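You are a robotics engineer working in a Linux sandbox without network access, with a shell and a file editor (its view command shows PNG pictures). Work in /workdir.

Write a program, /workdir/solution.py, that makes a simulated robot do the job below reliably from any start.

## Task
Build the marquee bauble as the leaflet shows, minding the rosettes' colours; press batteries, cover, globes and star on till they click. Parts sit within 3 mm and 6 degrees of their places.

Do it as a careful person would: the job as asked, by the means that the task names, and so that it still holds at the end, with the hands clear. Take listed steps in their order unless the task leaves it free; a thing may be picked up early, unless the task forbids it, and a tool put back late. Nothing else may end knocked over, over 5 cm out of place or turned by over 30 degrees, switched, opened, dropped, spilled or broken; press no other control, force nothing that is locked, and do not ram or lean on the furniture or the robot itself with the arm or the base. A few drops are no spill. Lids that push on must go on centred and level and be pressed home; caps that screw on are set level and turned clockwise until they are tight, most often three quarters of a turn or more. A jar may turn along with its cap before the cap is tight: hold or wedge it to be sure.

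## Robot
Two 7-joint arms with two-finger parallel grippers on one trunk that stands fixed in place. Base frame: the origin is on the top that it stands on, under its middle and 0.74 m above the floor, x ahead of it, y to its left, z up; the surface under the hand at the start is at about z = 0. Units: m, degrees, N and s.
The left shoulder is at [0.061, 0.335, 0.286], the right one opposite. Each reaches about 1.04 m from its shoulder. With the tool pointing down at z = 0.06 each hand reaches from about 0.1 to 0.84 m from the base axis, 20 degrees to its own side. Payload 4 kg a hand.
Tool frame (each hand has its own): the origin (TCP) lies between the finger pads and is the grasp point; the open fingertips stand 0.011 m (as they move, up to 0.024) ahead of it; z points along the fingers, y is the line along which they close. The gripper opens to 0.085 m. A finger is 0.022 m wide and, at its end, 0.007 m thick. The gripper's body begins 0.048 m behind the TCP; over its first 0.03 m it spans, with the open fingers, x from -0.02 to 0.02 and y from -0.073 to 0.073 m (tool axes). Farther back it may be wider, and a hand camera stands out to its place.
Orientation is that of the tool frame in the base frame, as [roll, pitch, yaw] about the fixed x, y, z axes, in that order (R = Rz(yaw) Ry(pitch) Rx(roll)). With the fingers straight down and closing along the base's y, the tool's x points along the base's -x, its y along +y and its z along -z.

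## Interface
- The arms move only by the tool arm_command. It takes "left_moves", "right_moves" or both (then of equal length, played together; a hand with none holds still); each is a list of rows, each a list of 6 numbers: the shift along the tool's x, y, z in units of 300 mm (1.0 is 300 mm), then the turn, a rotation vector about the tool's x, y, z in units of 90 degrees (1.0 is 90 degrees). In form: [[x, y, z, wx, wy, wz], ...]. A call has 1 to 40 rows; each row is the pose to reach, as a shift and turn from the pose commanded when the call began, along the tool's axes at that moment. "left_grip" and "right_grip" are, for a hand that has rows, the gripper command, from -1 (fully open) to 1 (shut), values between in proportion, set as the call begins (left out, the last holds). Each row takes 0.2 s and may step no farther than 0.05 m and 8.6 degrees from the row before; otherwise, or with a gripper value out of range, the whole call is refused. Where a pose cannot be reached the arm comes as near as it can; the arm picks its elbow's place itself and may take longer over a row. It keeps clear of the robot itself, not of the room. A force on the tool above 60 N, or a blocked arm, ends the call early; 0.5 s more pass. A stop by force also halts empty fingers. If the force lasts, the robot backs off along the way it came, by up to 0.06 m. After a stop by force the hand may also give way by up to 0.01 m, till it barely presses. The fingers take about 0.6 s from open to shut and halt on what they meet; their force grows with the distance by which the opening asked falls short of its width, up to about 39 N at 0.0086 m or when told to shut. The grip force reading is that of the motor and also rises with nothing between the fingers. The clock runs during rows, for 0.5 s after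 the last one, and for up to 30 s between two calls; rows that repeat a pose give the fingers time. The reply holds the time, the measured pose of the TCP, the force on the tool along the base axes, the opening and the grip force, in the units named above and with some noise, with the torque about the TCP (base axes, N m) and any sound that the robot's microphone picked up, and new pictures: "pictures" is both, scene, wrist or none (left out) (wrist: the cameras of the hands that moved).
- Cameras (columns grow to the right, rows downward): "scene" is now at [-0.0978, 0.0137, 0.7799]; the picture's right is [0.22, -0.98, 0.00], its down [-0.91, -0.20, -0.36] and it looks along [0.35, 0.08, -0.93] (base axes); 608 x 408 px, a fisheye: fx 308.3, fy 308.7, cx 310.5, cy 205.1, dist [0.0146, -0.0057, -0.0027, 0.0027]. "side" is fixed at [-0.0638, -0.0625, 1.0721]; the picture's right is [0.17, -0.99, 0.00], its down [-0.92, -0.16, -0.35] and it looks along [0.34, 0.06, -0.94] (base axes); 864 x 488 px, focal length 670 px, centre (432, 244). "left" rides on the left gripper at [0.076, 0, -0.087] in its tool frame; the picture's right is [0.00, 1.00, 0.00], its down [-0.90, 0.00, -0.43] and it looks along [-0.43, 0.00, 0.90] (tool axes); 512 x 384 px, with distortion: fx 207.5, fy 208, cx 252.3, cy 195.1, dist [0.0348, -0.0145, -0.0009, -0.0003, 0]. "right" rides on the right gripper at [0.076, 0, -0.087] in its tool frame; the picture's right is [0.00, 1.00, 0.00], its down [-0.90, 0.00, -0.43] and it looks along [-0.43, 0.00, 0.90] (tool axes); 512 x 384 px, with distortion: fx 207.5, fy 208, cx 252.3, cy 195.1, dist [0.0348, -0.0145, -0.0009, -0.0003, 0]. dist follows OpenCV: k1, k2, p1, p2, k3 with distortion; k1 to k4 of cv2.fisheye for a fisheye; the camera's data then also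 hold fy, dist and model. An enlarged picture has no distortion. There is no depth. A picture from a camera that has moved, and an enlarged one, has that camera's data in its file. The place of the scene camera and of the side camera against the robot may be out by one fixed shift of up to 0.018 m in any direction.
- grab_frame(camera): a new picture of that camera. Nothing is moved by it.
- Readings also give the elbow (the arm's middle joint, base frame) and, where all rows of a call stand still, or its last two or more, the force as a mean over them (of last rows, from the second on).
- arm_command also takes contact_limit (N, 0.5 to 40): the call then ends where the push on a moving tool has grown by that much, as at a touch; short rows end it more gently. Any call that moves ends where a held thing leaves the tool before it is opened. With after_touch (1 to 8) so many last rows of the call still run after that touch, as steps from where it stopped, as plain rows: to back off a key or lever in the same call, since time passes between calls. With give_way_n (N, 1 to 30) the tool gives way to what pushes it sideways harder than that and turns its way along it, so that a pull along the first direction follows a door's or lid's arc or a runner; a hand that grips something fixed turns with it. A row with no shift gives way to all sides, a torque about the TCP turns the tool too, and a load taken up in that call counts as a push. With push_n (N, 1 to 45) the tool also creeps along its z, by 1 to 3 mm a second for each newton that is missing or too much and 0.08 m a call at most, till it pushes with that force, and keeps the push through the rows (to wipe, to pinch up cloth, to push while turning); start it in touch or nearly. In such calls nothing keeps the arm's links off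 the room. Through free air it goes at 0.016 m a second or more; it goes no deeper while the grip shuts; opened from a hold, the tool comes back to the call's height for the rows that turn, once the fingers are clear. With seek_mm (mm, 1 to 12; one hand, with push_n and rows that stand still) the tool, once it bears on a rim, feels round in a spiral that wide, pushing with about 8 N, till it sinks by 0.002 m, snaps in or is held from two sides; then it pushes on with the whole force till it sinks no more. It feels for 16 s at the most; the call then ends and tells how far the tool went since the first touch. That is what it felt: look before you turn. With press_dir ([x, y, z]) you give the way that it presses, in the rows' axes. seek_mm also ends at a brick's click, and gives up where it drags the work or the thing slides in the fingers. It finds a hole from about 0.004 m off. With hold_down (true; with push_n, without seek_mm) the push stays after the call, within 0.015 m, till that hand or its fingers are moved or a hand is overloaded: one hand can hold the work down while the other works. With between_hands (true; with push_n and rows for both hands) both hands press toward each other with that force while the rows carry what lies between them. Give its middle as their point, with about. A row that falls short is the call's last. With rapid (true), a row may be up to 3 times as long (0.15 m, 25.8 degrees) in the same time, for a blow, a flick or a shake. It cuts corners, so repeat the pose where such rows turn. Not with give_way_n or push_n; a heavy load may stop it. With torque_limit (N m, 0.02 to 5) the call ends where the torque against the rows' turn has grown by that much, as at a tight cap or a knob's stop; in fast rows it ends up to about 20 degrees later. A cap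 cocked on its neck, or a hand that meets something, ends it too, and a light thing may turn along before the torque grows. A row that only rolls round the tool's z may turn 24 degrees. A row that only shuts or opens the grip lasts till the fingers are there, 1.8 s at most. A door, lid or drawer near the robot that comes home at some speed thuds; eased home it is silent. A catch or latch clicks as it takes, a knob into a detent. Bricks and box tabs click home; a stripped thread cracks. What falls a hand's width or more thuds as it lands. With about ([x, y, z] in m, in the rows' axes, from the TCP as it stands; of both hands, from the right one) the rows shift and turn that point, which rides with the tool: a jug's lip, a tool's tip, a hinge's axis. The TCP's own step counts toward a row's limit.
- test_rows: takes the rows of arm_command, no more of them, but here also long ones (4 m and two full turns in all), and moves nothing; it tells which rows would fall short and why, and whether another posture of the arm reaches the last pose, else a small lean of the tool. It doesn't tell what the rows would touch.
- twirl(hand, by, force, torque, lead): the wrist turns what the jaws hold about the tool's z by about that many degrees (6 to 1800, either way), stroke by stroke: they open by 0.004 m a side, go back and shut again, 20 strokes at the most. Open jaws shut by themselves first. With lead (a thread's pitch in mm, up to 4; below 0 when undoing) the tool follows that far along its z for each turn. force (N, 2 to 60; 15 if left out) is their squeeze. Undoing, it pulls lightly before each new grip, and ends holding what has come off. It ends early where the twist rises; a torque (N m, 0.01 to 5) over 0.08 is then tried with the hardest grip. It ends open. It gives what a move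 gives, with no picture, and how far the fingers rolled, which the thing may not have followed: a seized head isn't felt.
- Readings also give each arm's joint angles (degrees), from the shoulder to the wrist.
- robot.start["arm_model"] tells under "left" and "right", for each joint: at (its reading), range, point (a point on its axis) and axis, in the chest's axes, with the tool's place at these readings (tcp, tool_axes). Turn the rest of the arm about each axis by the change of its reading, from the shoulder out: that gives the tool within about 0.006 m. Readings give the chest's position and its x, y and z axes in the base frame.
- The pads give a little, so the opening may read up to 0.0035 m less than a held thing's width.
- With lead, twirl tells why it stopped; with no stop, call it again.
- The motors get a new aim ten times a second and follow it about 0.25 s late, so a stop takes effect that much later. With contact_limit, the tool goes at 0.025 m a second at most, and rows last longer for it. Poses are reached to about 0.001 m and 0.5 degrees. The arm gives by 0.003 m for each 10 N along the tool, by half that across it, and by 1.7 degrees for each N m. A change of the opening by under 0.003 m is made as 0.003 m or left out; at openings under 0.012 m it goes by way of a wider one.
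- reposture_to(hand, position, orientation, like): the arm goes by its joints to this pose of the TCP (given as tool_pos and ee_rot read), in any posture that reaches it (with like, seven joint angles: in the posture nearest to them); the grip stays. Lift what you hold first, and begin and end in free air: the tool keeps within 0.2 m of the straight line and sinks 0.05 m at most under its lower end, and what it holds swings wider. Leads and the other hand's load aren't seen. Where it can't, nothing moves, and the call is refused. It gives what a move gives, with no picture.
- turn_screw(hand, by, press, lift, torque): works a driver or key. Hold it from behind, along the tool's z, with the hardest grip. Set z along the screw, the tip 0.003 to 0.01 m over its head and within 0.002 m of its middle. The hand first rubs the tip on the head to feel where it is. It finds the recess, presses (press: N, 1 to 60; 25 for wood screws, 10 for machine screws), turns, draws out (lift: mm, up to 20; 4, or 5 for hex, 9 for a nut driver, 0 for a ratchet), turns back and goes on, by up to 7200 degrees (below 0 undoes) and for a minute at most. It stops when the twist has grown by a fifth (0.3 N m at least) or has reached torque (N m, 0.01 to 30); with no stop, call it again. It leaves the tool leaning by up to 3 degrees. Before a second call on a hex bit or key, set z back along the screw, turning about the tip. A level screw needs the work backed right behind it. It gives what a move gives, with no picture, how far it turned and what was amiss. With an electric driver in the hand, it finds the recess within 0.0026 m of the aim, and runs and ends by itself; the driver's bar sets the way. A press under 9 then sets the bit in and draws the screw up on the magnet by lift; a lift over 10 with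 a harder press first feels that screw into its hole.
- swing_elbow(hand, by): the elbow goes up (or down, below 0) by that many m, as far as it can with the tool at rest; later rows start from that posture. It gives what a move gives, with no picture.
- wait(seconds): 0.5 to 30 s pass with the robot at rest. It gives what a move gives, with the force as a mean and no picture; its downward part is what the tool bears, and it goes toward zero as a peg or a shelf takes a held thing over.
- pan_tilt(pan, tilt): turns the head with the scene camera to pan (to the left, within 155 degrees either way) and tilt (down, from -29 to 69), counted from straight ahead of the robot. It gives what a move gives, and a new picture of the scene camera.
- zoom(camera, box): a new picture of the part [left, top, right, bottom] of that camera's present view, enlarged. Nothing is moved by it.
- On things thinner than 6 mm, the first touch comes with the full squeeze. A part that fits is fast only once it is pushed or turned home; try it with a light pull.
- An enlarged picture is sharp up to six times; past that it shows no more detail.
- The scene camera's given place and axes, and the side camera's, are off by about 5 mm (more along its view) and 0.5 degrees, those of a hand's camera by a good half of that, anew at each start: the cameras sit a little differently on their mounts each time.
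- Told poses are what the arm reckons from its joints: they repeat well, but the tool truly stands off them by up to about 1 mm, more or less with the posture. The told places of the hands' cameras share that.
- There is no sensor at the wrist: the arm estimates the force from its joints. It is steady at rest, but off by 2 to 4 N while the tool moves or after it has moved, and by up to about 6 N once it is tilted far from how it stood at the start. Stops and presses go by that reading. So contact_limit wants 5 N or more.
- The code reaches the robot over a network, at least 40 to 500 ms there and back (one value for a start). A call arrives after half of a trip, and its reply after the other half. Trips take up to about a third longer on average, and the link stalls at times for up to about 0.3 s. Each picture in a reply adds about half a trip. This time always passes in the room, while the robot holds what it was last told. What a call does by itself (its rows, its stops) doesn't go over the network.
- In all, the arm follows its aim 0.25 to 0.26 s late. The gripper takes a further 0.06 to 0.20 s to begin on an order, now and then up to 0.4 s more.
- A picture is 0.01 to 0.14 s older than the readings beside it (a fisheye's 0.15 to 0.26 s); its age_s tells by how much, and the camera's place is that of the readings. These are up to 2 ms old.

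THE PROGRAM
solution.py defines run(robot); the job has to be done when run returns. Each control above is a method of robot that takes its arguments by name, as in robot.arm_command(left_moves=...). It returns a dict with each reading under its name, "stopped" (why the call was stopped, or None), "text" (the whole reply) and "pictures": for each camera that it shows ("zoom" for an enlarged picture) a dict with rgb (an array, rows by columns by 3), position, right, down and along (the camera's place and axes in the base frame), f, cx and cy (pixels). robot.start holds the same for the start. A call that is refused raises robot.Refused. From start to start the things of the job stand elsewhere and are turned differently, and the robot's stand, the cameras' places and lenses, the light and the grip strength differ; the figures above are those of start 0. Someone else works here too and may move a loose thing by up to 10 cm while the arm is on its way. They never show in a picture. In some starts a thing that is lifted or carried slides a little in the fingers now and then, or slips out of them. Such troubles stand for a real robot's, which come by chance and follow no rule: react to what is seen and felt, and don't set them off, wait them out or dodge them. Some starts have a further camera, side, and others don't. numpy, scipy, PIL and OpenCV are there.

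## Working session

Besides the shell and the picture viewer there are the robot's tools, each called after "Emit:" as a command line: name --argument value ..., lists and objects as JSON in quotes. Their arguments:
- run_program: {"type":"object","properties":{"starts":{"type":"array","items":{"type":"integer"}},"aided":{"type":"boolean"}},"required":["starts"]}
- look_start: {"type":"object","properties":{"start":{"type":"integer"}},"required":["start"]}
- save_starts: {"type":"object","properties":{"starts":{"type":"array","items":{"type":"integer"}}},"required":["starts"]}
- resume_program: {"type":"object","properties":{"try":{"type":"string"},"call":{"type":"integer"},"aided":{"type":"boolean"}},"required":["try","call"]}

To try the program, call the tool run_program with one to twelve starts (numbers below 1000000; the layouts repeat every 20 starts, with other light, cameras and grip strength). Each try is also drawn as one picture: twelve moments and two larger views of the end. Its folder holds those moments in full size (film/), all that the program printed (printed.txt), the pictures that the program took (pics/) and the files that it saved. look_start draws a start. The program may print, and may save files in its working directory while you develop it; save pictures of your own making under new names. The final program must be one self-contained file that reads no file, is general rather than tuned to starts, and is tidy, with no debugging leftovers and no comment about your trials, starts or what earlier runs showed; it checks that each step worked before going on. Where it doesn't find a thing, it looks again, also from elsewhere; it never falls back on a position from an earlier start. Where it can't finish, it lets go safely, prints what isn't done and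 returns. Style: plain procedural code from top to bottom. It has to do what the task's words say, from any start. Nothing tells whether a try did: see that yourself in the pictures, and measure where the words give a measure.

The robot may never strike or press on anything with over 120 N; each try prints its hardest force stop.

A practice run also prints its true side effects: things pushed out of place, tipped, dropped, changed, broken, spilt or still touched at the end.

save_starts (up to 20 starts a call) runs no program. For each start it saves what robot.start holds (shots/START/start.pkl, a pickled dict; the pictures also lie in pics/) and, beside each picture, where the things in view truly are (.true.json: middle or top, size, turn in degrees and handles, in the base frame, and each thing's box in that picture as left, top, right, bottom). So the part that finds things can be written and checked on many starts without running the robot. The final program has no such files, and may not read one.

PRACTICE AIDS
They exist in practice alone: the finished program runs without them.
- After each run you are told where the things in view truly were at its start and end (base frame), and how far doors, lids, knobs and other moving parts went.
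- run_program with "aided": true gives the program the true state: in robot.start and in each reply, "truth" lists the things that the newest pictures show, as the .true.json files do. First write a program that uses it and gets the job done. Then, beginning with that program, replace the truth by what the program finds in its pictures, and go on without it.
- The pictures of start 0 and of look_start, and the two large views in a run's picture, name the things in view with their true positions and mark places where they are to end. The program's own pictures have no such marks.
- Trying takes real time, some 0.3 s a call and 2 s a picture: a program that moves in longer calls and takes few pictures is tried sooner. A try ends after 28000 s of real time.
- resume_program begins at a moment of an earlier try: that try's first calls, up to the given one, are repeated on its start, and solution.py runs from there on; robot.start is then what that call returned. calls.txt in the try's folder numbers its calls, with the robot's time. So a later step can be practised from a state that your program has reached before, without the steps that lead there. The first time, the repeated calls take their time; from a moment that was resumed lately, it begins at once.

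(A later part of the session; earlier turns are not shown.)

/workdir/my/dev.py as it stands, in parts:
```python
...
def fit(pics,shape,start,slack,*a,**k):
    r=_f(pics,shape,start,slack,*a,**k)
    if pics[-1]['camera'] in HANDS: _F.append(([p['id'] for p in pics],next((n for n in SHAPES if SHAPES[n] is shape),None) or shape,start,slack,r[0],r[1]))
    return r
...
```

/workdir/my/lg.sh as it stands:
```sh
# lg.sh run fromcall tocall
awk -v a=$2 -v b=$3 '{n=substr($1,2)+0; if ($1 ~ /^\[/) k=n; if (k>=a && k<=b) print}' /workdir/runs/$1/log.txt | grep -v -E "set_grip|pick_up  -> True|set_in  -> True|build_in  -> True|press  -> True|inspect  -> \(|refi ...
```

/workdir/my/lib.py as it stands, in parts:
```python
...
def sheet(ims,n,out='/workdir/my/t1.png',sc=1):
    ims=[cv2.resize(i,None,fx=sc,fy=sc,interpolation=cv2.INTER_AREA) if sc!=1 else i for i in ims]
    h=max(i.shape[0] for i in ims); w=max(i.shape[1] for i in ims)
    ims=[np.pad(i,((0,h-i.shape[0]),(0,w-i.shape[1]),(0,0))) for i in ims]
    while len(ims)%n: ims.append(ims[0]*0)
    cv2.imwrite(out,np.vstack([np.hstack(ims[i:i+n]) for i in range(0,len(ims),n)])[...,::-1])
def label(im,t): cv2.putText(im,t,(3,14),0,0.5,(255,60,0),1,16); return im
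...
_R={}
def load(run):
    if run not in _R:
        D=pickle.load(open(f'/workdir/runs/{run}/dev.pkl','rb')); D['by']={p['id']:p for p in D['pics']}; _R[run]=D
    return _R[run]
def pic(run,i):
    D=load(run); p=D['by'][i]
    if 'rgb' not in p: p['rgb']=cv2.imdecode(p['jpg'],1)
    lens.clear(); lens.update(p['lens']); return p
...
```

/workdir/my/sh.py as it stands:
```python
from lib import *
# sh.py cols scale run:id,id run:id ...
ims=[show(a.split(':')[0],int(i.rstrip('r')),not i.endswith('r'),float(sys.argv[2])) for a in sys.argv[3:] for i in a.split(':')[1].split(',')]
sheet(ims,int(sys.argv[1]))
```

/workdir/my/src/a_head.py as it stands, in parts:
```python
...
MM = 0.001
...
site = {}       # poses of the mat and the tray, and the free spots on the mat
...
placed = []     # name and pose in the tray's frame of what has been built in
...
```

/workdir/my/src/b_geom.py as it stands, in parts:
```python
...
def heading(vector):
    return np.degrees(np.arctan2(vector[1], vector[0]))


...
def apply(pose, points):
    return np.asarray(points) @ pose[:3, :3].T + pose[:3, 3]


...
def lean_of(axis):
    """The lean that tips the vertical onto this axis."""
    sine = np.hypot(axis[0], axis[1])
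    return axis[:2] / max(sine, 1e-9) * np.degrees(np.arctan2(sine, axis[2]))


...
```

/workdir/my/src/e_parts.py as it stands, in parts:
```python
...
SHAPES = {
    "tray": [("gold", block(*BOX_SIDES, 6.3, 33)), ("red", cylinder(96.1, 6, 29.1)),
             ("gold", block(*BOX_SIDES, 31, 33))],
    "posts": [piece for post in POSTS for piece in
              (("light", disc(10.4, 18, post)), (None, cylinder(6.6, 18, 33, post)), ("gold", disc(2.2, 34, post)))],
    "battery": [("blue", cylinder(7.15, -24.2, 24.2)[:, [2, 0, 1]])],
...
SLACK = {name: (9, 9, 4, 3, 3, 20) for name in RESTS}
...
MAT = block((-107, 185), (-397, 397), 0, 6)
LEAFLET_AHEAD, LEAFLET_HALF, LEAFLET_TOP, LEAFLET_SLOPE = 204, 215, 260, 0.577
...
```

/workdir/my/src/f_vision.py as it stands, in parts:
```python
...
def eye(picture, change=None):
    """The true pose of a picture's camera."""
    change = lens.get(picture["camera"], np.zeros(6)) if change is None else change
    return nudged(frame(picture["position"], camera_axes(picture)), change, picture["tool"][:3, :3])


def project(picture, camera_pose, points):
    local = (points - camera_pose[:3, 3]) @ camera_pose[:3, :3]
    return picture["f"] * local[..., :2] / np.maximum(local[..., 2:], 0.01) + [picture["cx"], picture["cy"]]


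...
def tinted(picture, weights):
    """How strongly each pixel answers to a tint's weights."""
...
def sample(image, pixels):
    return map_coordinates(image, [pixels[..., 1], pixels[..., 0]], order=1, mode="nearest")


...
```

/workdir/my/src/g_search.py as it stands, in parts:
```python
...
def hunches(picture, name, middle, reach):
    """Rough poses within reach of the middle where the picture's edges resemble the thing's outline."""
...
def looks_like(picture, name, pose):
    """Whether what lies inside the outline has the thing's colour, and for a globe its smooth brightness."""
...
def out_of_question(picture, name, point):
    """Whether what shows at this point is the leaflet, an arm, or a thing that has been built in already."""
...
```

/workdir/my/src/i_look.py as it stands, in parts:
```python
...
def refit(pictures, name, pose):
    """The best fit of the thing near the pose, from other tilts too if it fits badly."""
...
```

```bash
cd /workdir; sh my/lg.sh 017_start28 27 135 170 | head -48; echo; n=$(grep "build_in star" runs/017_start36/log.txt | head -1 | sed -E 's/^\[([0-9]+).*/\1/'); sh my/lg.sh 017_start36 $n $((n+60)) 170 | head -36
```

```text
[27] build_in battery [139.5 0. 29.5]y-90.0l[0. 0.]
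[27] pick_up battery [275.3 232.8 13.2]y89.4l[0. 0.1] False
[28] plan_grasp -> (left,[275.3 231.1 33.6]y-90.6l[-0. -4.9],0.0283,14.3) 
[31] refit -> ([273.9 231.4 12.9]y90.0l[0. -0.1],0.983) (pic31) 
[32] plan_grasp -> (left,[273.9 229.5 33.3]y-90.0l[-0. -5.1],0.0283,14.3) 
[34] refit -> ([273.7 231.2 13.2]y90.0l[0.2 -0.2],0.992) (pic31,pic34) 
[35] plan_grasp -> (left,[273.7 229.3 33.6]y-90.0l[-0. -5.2],0.0283,14.3) 
[39] feel -> 0.614 l err[-0.1 0.4] at [273.6 229.7 34.3]y-90.0l[0. -5.1] F[-0.7 0.5 0.1] o28.8 q7 46 
[42] set_in [139.5 0. 29.5]y-90.0l[0. 0.]
[43] sight_held -> pic43 q1.00 n1 in [-0.4 -0.3 21.7] now [273.6 231.7 103.8]y90.1l[0.3 -0.3] 
[43] read_direction -> None [273.6 231.7 103.8]y-89.9l[0.3 -0.3] 
[46] sight_seat -> True [353.4 -13.5 0.]y0.1l[-0. 0.] q0.80 pic[46] 
[49] sight_held -> pic49 q1.00 n1 in [0.6 -0.2 22.6] now [492.8 -14. 49.4]y-89.6l[0.2 -0.2] 
[52] feel -> 5.17 l err[-0.2 0.3] at [492.5 -14.4 51.3]y-90.5l[0.1 -4.7] F[-1.8 0.1 -1.] o14.4 q7 45 
[54] press left [492.7 -13.1 35.9]
[59] feel -> 9.23 l err[0.6 0.2] at [493.3 -12.9 59.1]y-90.6l[-0.3 -0.3] F[0.2 1. 0.6] o0.0 q7 48 
[60] ~ {'push_n': 12} [494.6 -12.9 54.3] F [-0.1 2.5 10.7] heard: snap 
[62] build_in battery [114.1 0. 29.5]y-90.0l[0. 0.]
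[62] pick_up battery [276.3 323. 13.2]y89.1l[0. 0.2] False
[63] plan_grasp -> (left,[278.1 323. 33.6]y-90.9l[5. 0.1],0.0283,14.3) 
[67] refit -> ([273.8 321.1 14.2]y90.0l[0.1 -0.6],1) (pic67) 
[68] plan_grasp -> (left,[275.5 319.1 34.5]y-90.2l[5. -5.6],0.0283,14.3) 
[70] refit -> ([273.7 321. 13.4]y90.1l[0.1 0.],0.992) (pic67,pic70) 
[71] plan_grasp -> (left,[275.5 319.2 33.8]y-90.2l[5. -5.],0.0283,14.3) 
[75] feel -> 0.174 l err[0.3 -0.2] at [275.8 319. 33.9]y-90.1l[4.8 -5.1] F[-1.1 -0.1 0.3] o28.0 q7 65 
[78] set_in [114.1 0. 29.5]y-90.0l[0. 0.]
[79] sight_held -> pic79 q0.98 n1 in [-0.7 -0.1 21.3] now [273.8 321.6 105.9]y90.4l[0. 0.2] 
[79] read_direction -> None [273.8 321.6 105.9]y-89.6l[0. 0.2] 
[82] sight_seat -> True [355.4 -12.8 0.]y-0.0l[-0. 0.] q0.87 pic[82] 
[85] sight_held -> pic85 q1.00 n1 in [-0.7 -0.2 21.2] now [469.8 -12.3 50.5]y-89.8l[-4.6 -0.] 
[88] feel -> 6.22 l err[0.9 -0.] at [470.2 -15.6 50.7]y-90.2l[-0.3 -5.3] F[-0.1 1.1 0.7] o14.4 q7 39 
[90] press left [470.5 -13. 36.9]
[95] feel -> 7.53 l err[2.8 0.1] at [473.3 -12.9 58.4]y-90.1l[-0.6 0.1] F[-0.3 0.4 -0.2] o0.0 q7 42 
[96] ~ {'push_n': 12} [477.3 -13.3 52.6] F [2.1 2.5 10.3] None 
[98] press -> False 
[98] set_in -> False 
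[98] pick_up battery [470.5 -13. 29.7]y-89.8l[-5.1 0.1] False
[98] plan_grasp -> None 
[98] plan_grasp -> None 
[98] pick_up -> False 
[98] pick_up battery [239.3 -567.9 7.2]y153.5l[-0. 0.] False
[101] plan_grasp -> (right,[239.3 -567.9 27.7]y-26.5l[-0. 0.],0.0283,14.3) 
[104] refit -> ([217.7 -527.3 44.1]y84.7l[-0. 0.],0.669) (pic104) 
[104] refit -> ([218.1 -523. 44.1]y84.7l[0. 0.1],0.681) (pic104) 
[104] inspect -> None 
[105] inspect -> None 
[105] pick_up -> False 
[105] pick_up battery [284.7 -586.3 7.2]y162.3l[-0.1 0.] False

[772] build_in star [0. 0. 46.]y0.0l[0. 0.]
[772] pick_up star [219.1 124.3 14.]y34.6l[-0.5 -0.3] False
[773] plan_grasp -> (left,[218. 127.3 29.]y-163.4l[-0.5 -0.3],0.0574,43.4) 
[776] inspect -> None 
[777] inspect -> None 
[777] pick_up -> False 
[777] pick_up star [471.2 -133.3 20.]y5.3l[0.1 0.2] False
[777] plan_grasp -> None 
[777] plan_grasp -> None 
[777] pick_up -> False 
[777] survey 
[781] pick_up star [219.2 124.5 14.]y34.3l[-0.4 -0.2] False
[782] plan_grasp -> (left,[218.2 127.5 29.]y-163.7l[-0.4 -0.2],0.0574,43.4) 
[785] inspect -> None 
[786] inspect -> None 
[786] pick_up -> False 
[786] pick_up star [284. -133.7 41.]y35.4l[0. 0.1] False
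[788] plan_grasp -> (right,[286.6 -131.8 54.5]y125.4l[0. 0.1],0.0574,43.4) 
[791] inspect -> None 
[792] inspect -> None 
[792] pick_up -> False 
[792] pick_up star [471.3 -133.2 20.]y4.6l[0.2 0.2] False
[792] plan_grasp -> None 
[792] plan_grasp -> None 
[792] pick_up -> False 
[792] pick_up star [468.1 -97.6 20.]y4.5l[-0. 0.1] False
[792] plan_grasp -> None 
[792] plan_grasp -> None 
[792] pick_up -> False 
[792] sweep (star)
[803] ~test_rows: left hand (row 2: joint 1 at its end (1 is at the shoulder); short by 0.034 m and 0.0 degr
```

```bash
cd /workdir; for s in 22 23 24 26 29 32 33 34 36 37 39; do grep -B1 -A3 "seek_mm" runs/017_start$s/log.txt | grep -v set_grip | grep -E "feel |seek_mm|lies_in|sight_seat" | sed -E "s/ +/ /g; s/\[ /[/g; s/^/$s /; s/time_s.*//" | cut -c1-230; done | head -90
```

```text
24 [684 t1033] feel -> 11.6 r err[0.3 0.4] at [352.6 45.1 69. ]y149.3l[-0.3 0.2] F[-1.7 0.8 -0.4] o26.5 q7 72 
24 [685 t1033] ~ {'push_n': 8, 'seek_mm': 3} [352.2 45.1 64.2] F [0.8 -0.9 1.6] None stopped in row 2 (right hand): it sank and bears again, or is held fro 
24 [689 t1040] lies_in -> True goal [352.2 45.3 47. ]y14.8l[-0. 0.] 
26 [605 t709] feel -> 11.5 l err[-0.2 -0.1] at [300.2 5. 69.7]y59.7l[-0.3 0.1] F[0.3 0.1 0.6] o26.5 q7 -116 
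26 [606 t709] ~ {'push_n': 8, 'seek_mm': 3} [299.6 5.7 64.6] F [-2.5 -4. 9. ] None 
26 [611 t731] lies_in -> True goal [300.5 5.2 47. ]y14.7l[0. 0.] 
26 [668 t802] feel -> 10.9 r err[0.5 0.6] at [299.3 65.3 70.5]y-45.5l[0.1 -0.2] F[-0.6 -1.6 2. ] o26.5 q7 -75 
26 [669 t802] ~ {'push_n': 8, 'seek_mm': 3} [297.6 67. 65.5] F [-0.1 -6.5 9.6] None 
26 [674 t824] lies_in -> True goal [298.9 64.9 47. ]y44.7l[0. 0.] 
26 [790 t959] feel -> 11.1 r err[-0.3 0.3] at [351.7 36.4 64.9]y89.4l[0.2 -0. ] F[-0.1 -1.3 0.1] o43.2 q7 87 
26 [791 t959] ~ {'push_n': 8, 'seek_mm': 3} [349.1 36.1 59.4] F [-0.4 -1.3 0.4] heard: snap stopped in row 2 (right hand): it sank and bears again, or is held fro 
29 [1039 t1419] feel -> 13.5 l err[-0.1 0.1] at [355.6 -15.5 65.7]y-90.1l[0.2 6.9] F[-2.1 0.1 -1.1] o43.2 q7 26 
29 [1040 t1419] ~ {'push_n': 8, 'seek_mm': 3} [354.3 -15.1 59.3] F [-1.9 -0.1 -0.2] heard: snap stopped in row 2 (left hand): it sank and bears again, or is held from 
33 [558 t736] feel -> 11.1 r err[-0.7 0.6] at [354. -71.7 69.7]y150.1l[-0. -0.2] F[0.8 -0.9 0. ] o26.4 q7 64 
33 [559 t736] ~ {'push_n': 8, 'seek_mm': 3} [356.6 -74.7 64.7] F [5.6 1.3 7.4] None 
33 [564 t760] lies_in -> True goal [354.7 -72.2 47. ]y15.1l[0. 0.] 
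34 [438 t638] feel -> 11.6 l err[0.3 -0.3] at [408.6 14.2 69.3]y-165.9l[0.2 -0.3] F[-2.1 0.3 -0.7] o24.9 q7 80 
34 [439 t638] ~ {'push_n': 8, 'seek_mm': 3} [411.4 16.5 65. ] F [-7.2 2.4 7.5] None 
34 [444 t662] lies_in -> True goal [408.5 14.4 47. ]y-15.4l[-0. 0.] 
37 [479 t593] feel -> 10.4 r err[0.1 -0.1] at [403.4 17.3 68.7]y134.9l[0.1 0.1] F[0.8 0.1 0.3] o24.9 q7 63 
37 [480 t593] ~ {'push_n': 8, 'seek_mm': 3} [405.8 14.8 63.9] F [3.5 3.1 7.2] None 
37 [485 t616] lies_in -> True goal [402.1 16.9 47. ]y14.8l[0. 0.] 
37 [685 t854] feel -> 10.4 r err[0.3 0.1] at [303.5 16.5 68.4]y-179.9l[-0. 0.1] F[0.7 1.1 1.2] o26.0 q7 89 
37 [686 t854] ~ {'push_n': 8, 'seek_mm': 3} [305.7 13.7 63. ] F [3. 3.6 7.1] None 
37 [691 t877] lies_in -> True goal [302.2 15.6 47. ]y14.8l[0. 0.] 
39 [710 t797] feel -> 11.7 r err[0.7 0.6] at [355.3 47.1 69.9]y164.4l[0.1 -0.3] F[-1.1 0.6 0.5] o26.5 q7 74 
39 [711 t797] ~ {'push_n': 8, 'seek_mm': 3} [358.7 48.6 63.8] F [-4.2 0.8 7.6] None 
39 [716 t819] lies_in -> False goal [354. 46. 47.]y29.1l[-0. -0.] 
39 [781 t883] feel -> 13 l err[-0. 0.2] at [352.2 -8.7 67.6]y-127.4l[-0.4 -0.5] F[-0.6 0.2 -2.2] o43.3 q7 48 
39 [782 t883] ~ {'push_n': 8, 'seek_mm': 3} [352.5 -8.4 61.3] F [-0.9 -0.2 -0.1] heard: snap stopped in row 2 (left hand): it sank and bears again, or is held from 
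```

```bash
cd /workdir/my; python3 sh.py 3 1 017_start36:776,777,785; cat > /tmp/a.py <<'EOF'
import sys; sys.path.insert(0,'/workdir/my')
from lib import *
run='017_start36'; D=load(run); site.update(D['site']); placed[:]=D['placed']
p=pic(run,776); print([t for t in p['truth'] if 'star' in t['name']])
g=np.array([.2191,.1243,.014])
for s,pose in hunches(p,'star',g,0.04)[:4]:
    print(round(s,2),pose[:3,3]/MM,heading(pose[:3,0]),looks_like(p,'star',pose),out_of_question(p,'star',pose[:3,3]))
    ps,q=fit([p],SHAPES['star'],pose,SLACK['star'],spans=(4,2.5,1.5,1)); print('  ',ps[:3,3]/MM,lean_of(ps[:3,2]),q)
    ps,q=refit([p],'star',ps); print('  ',ps[:3,3]/MM,lean_of(ps[:3,2]),q)
EOF
python3 /tmp/a.py
```

```text
[{'name': 'glitter star', 'centre': [0.22, 0.126, 0.009], 'size': [0.046, 0.043, 0.014], 'yaw': 87.0, 'tilt': 15, 'foot_top_z': [-0.003, 0.022]}]
0.26 [224.08 127.62  14.  ] 36.0 False False
   [221.16 126.13  16.66] [-0.87 -0.12] 0.9904060057997142
   [221.05 126.13  17.4 ] [-1.51 -0.18] 0.9879509978489809
```

View /workdir/my/t1.png

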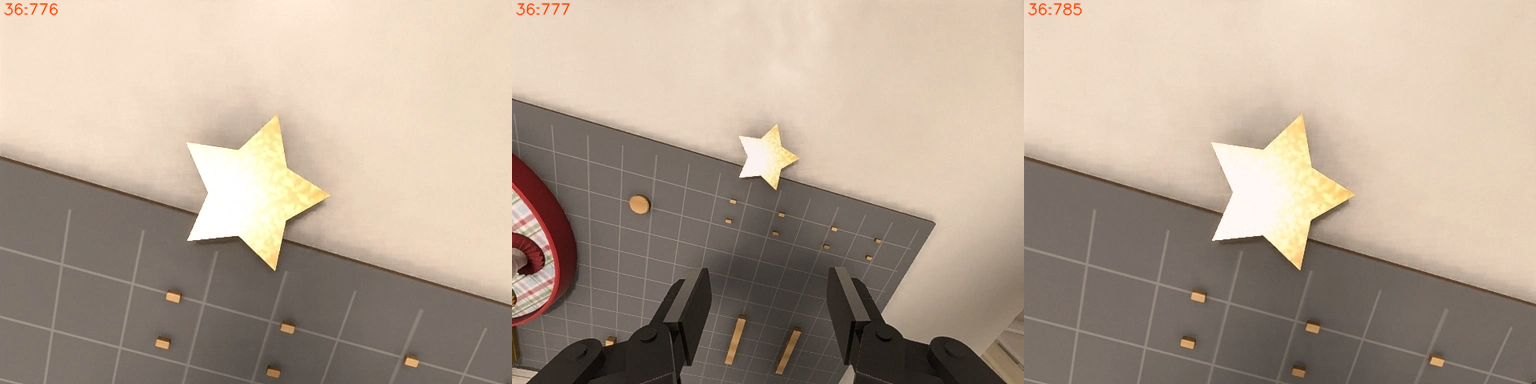

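```bash
cd /workdir/my; cat > /tmp/a.py <<'EOF'
import sys; sys.path.insert(0,'/workdir/my')
from lib import *
ims=[]
for run in ('017_start36','017_start26'):
    D=load(run); site.update(D['site'])
    ids=[p['id'] for p in D['pics'] if p['camera']=='scene'][3:6]
    for i in ids:
        p=pic(run,i); im=p['rgb'].copy()
        px=project(p,eye(p),apply(site['mat'],MAT[1::2][[0,1,3,2]]))
        cv2.polylines(im,[np.int32(px)],True,(255,0,255),1); ims.append(im)
    print(site['mat'][:3,3]/MM, heading(site['mat'][:3,0]))
sheet(ims,3,sc=0.8)
EOF
python3 /tmp/a.py
```

```text
[ 352.18 -114.43   -0.  ] 0.344502192755813
[352.47  35.71   0.  ] -0.24064331246195947
```

View /workdir/my/t1.png

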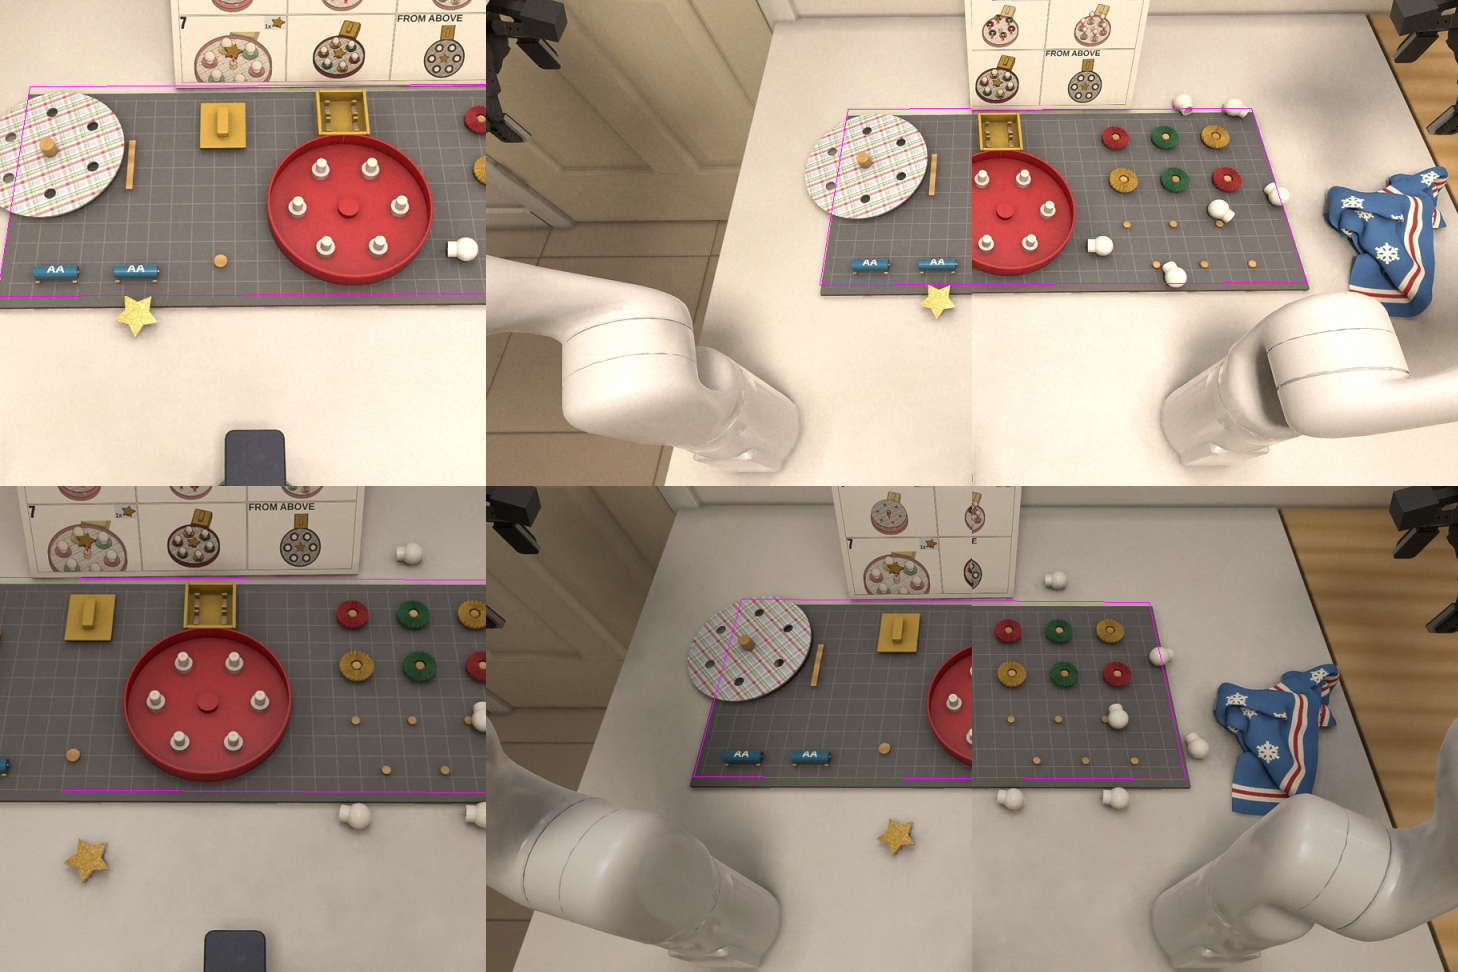

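```bash
cd /workdir/my; cat > /tmp/a.py <<'EOF'
import sys; sys.path.insert(0,'/workdir/my')
from lib import *
ims=[]
for s in (22,23,24,26,29,32,33,34,36,37,39,28):
    run=f'017_start{s}'
    D=load(run); site.update(D['site'])
    ids=[p['id'] for p in D['pics'] if p['camera']=='scene'][3:6]
    def edge(p,a,b,z):
        t=np.linspace(0,1,161)[:,None]; pts=apply(site['mat'],np.c_[np.array(a)*(1-t)+np.array(b)*t,0*t+z]*MM)
        v=sample(tinted(p,(0,0,0,1)),project(p,eye(p),pts)); k=np.abs(np.diff(v)).argmax(); return (np.array(a)*(1-t)+np.array(b)*t)[k]
    p=pic(run,ids[0])
    near=np.median([edge(p,(-135,y),(-100,y),0)[0] for y in range(-200,200,20)]); far=np.median([edge(p,(165,y),(195,y),6)[0] for y in range(-200,200,20)])
    p=pic(run,ids[1]); l=np.median([edge(p,(x,380),(x,420),6)[1] for x in range(-100,0,10)])
    p=pic(run,ids[2]); r=np.median([edge(p,(x,-380),(x,-420),6)[1] for x in range(-100,150,10)])
    print(s,site['mat'][:2,3]/MM,near,far,l,r)
    del _R[run] if False else None
EOF
sed -i '$d' /tmp/a.py; python3 /tmp/a.py; ls /workdir/shots | head -30; ls /workdir/shots/3/pics
```

```text
22 [ 352.39 -115.26] -118.37499999999999 178.21875 401.875 -401.75
23 [352.34 -14.03] -121.0 177.75 404.5 -401.75
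24 [352.   -15.05] -120.34375 185.0625 401.375 -401.25
26 [352.47  35.71] -118.37499999999999 188.25 399.625 -400.75
29 [352.02 -15.98] -122.3125 187.59375 405.0 -405.25
32 [351.85 -15.66] -117.828125 185.25 397.0 -395.5
33 [351.62 -13.19] -118.59375 183.84375 408.875 -409.5
34 [352.51 -14.13] -117.9375 187.03125 398.75 -397.5
36 [ 352.18 -114.43] -117.609375 184.21875 396.25 -397.5
37 [351.15 -15.  ] -118.265625 176.53125 400.75 -400.5
39 [353.53 -16.6 ] -124.609375 185.53125 408.125 -406.75
28 [352.1  -13.97] -118.484375 177.46875 401.375 -398.0
0
1
10
11
12
13
14
15
16
17
18
19
2
3
4
5
6
7
8
9
000_left.json
000_left.png
000_left.true.json
000_right.json
000_right.png
000_right.true.json
000_scene.json
000_scene.png
000_scene.true.json
000_side.json
000_side.png
000_side.true.json
```

```bash
cd /workdir/my; cat > /tmp/a.py <<'EOF'
import sys; sys.path.insert(0,'/workdir/my')
from lib import *
import lib
ims=[]
runs=[f'017_start{s}' for s in (22,23,24,26,28,29,32,33,34,36,37,39)]+[f'016_start{s}' for s in (0,1,7,10,11,15,18)]+['015_start5']
for run in runs:
    D=load(run); site.update(D['site'])
    ids=[p['id'] for p in D['pics'] if p['camera']=='scene'][3:6]
    p=pic(run,ids[0])
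    s,y=np.meshgrid(np.linspace(135,0,150),np.linspace(215,-215,480),indexing='ij')
    pts=np.stack([LEAFLET_AHEAD+s*0.5,y,s*0.866],-1)*MM
    px=project(p,eye(p),apply(site['mat'],pts)).astype(np.float32)
    ims.append(label(cv2.remap(p['rgb'],px[...,0],px[...,1],cv2.INTER_CUBIC),run[9:])); lib._R.clear()
sheet(ims,4,sc=1)
EOF
python3 /tmp/a.py
```

```text
(no output)
```

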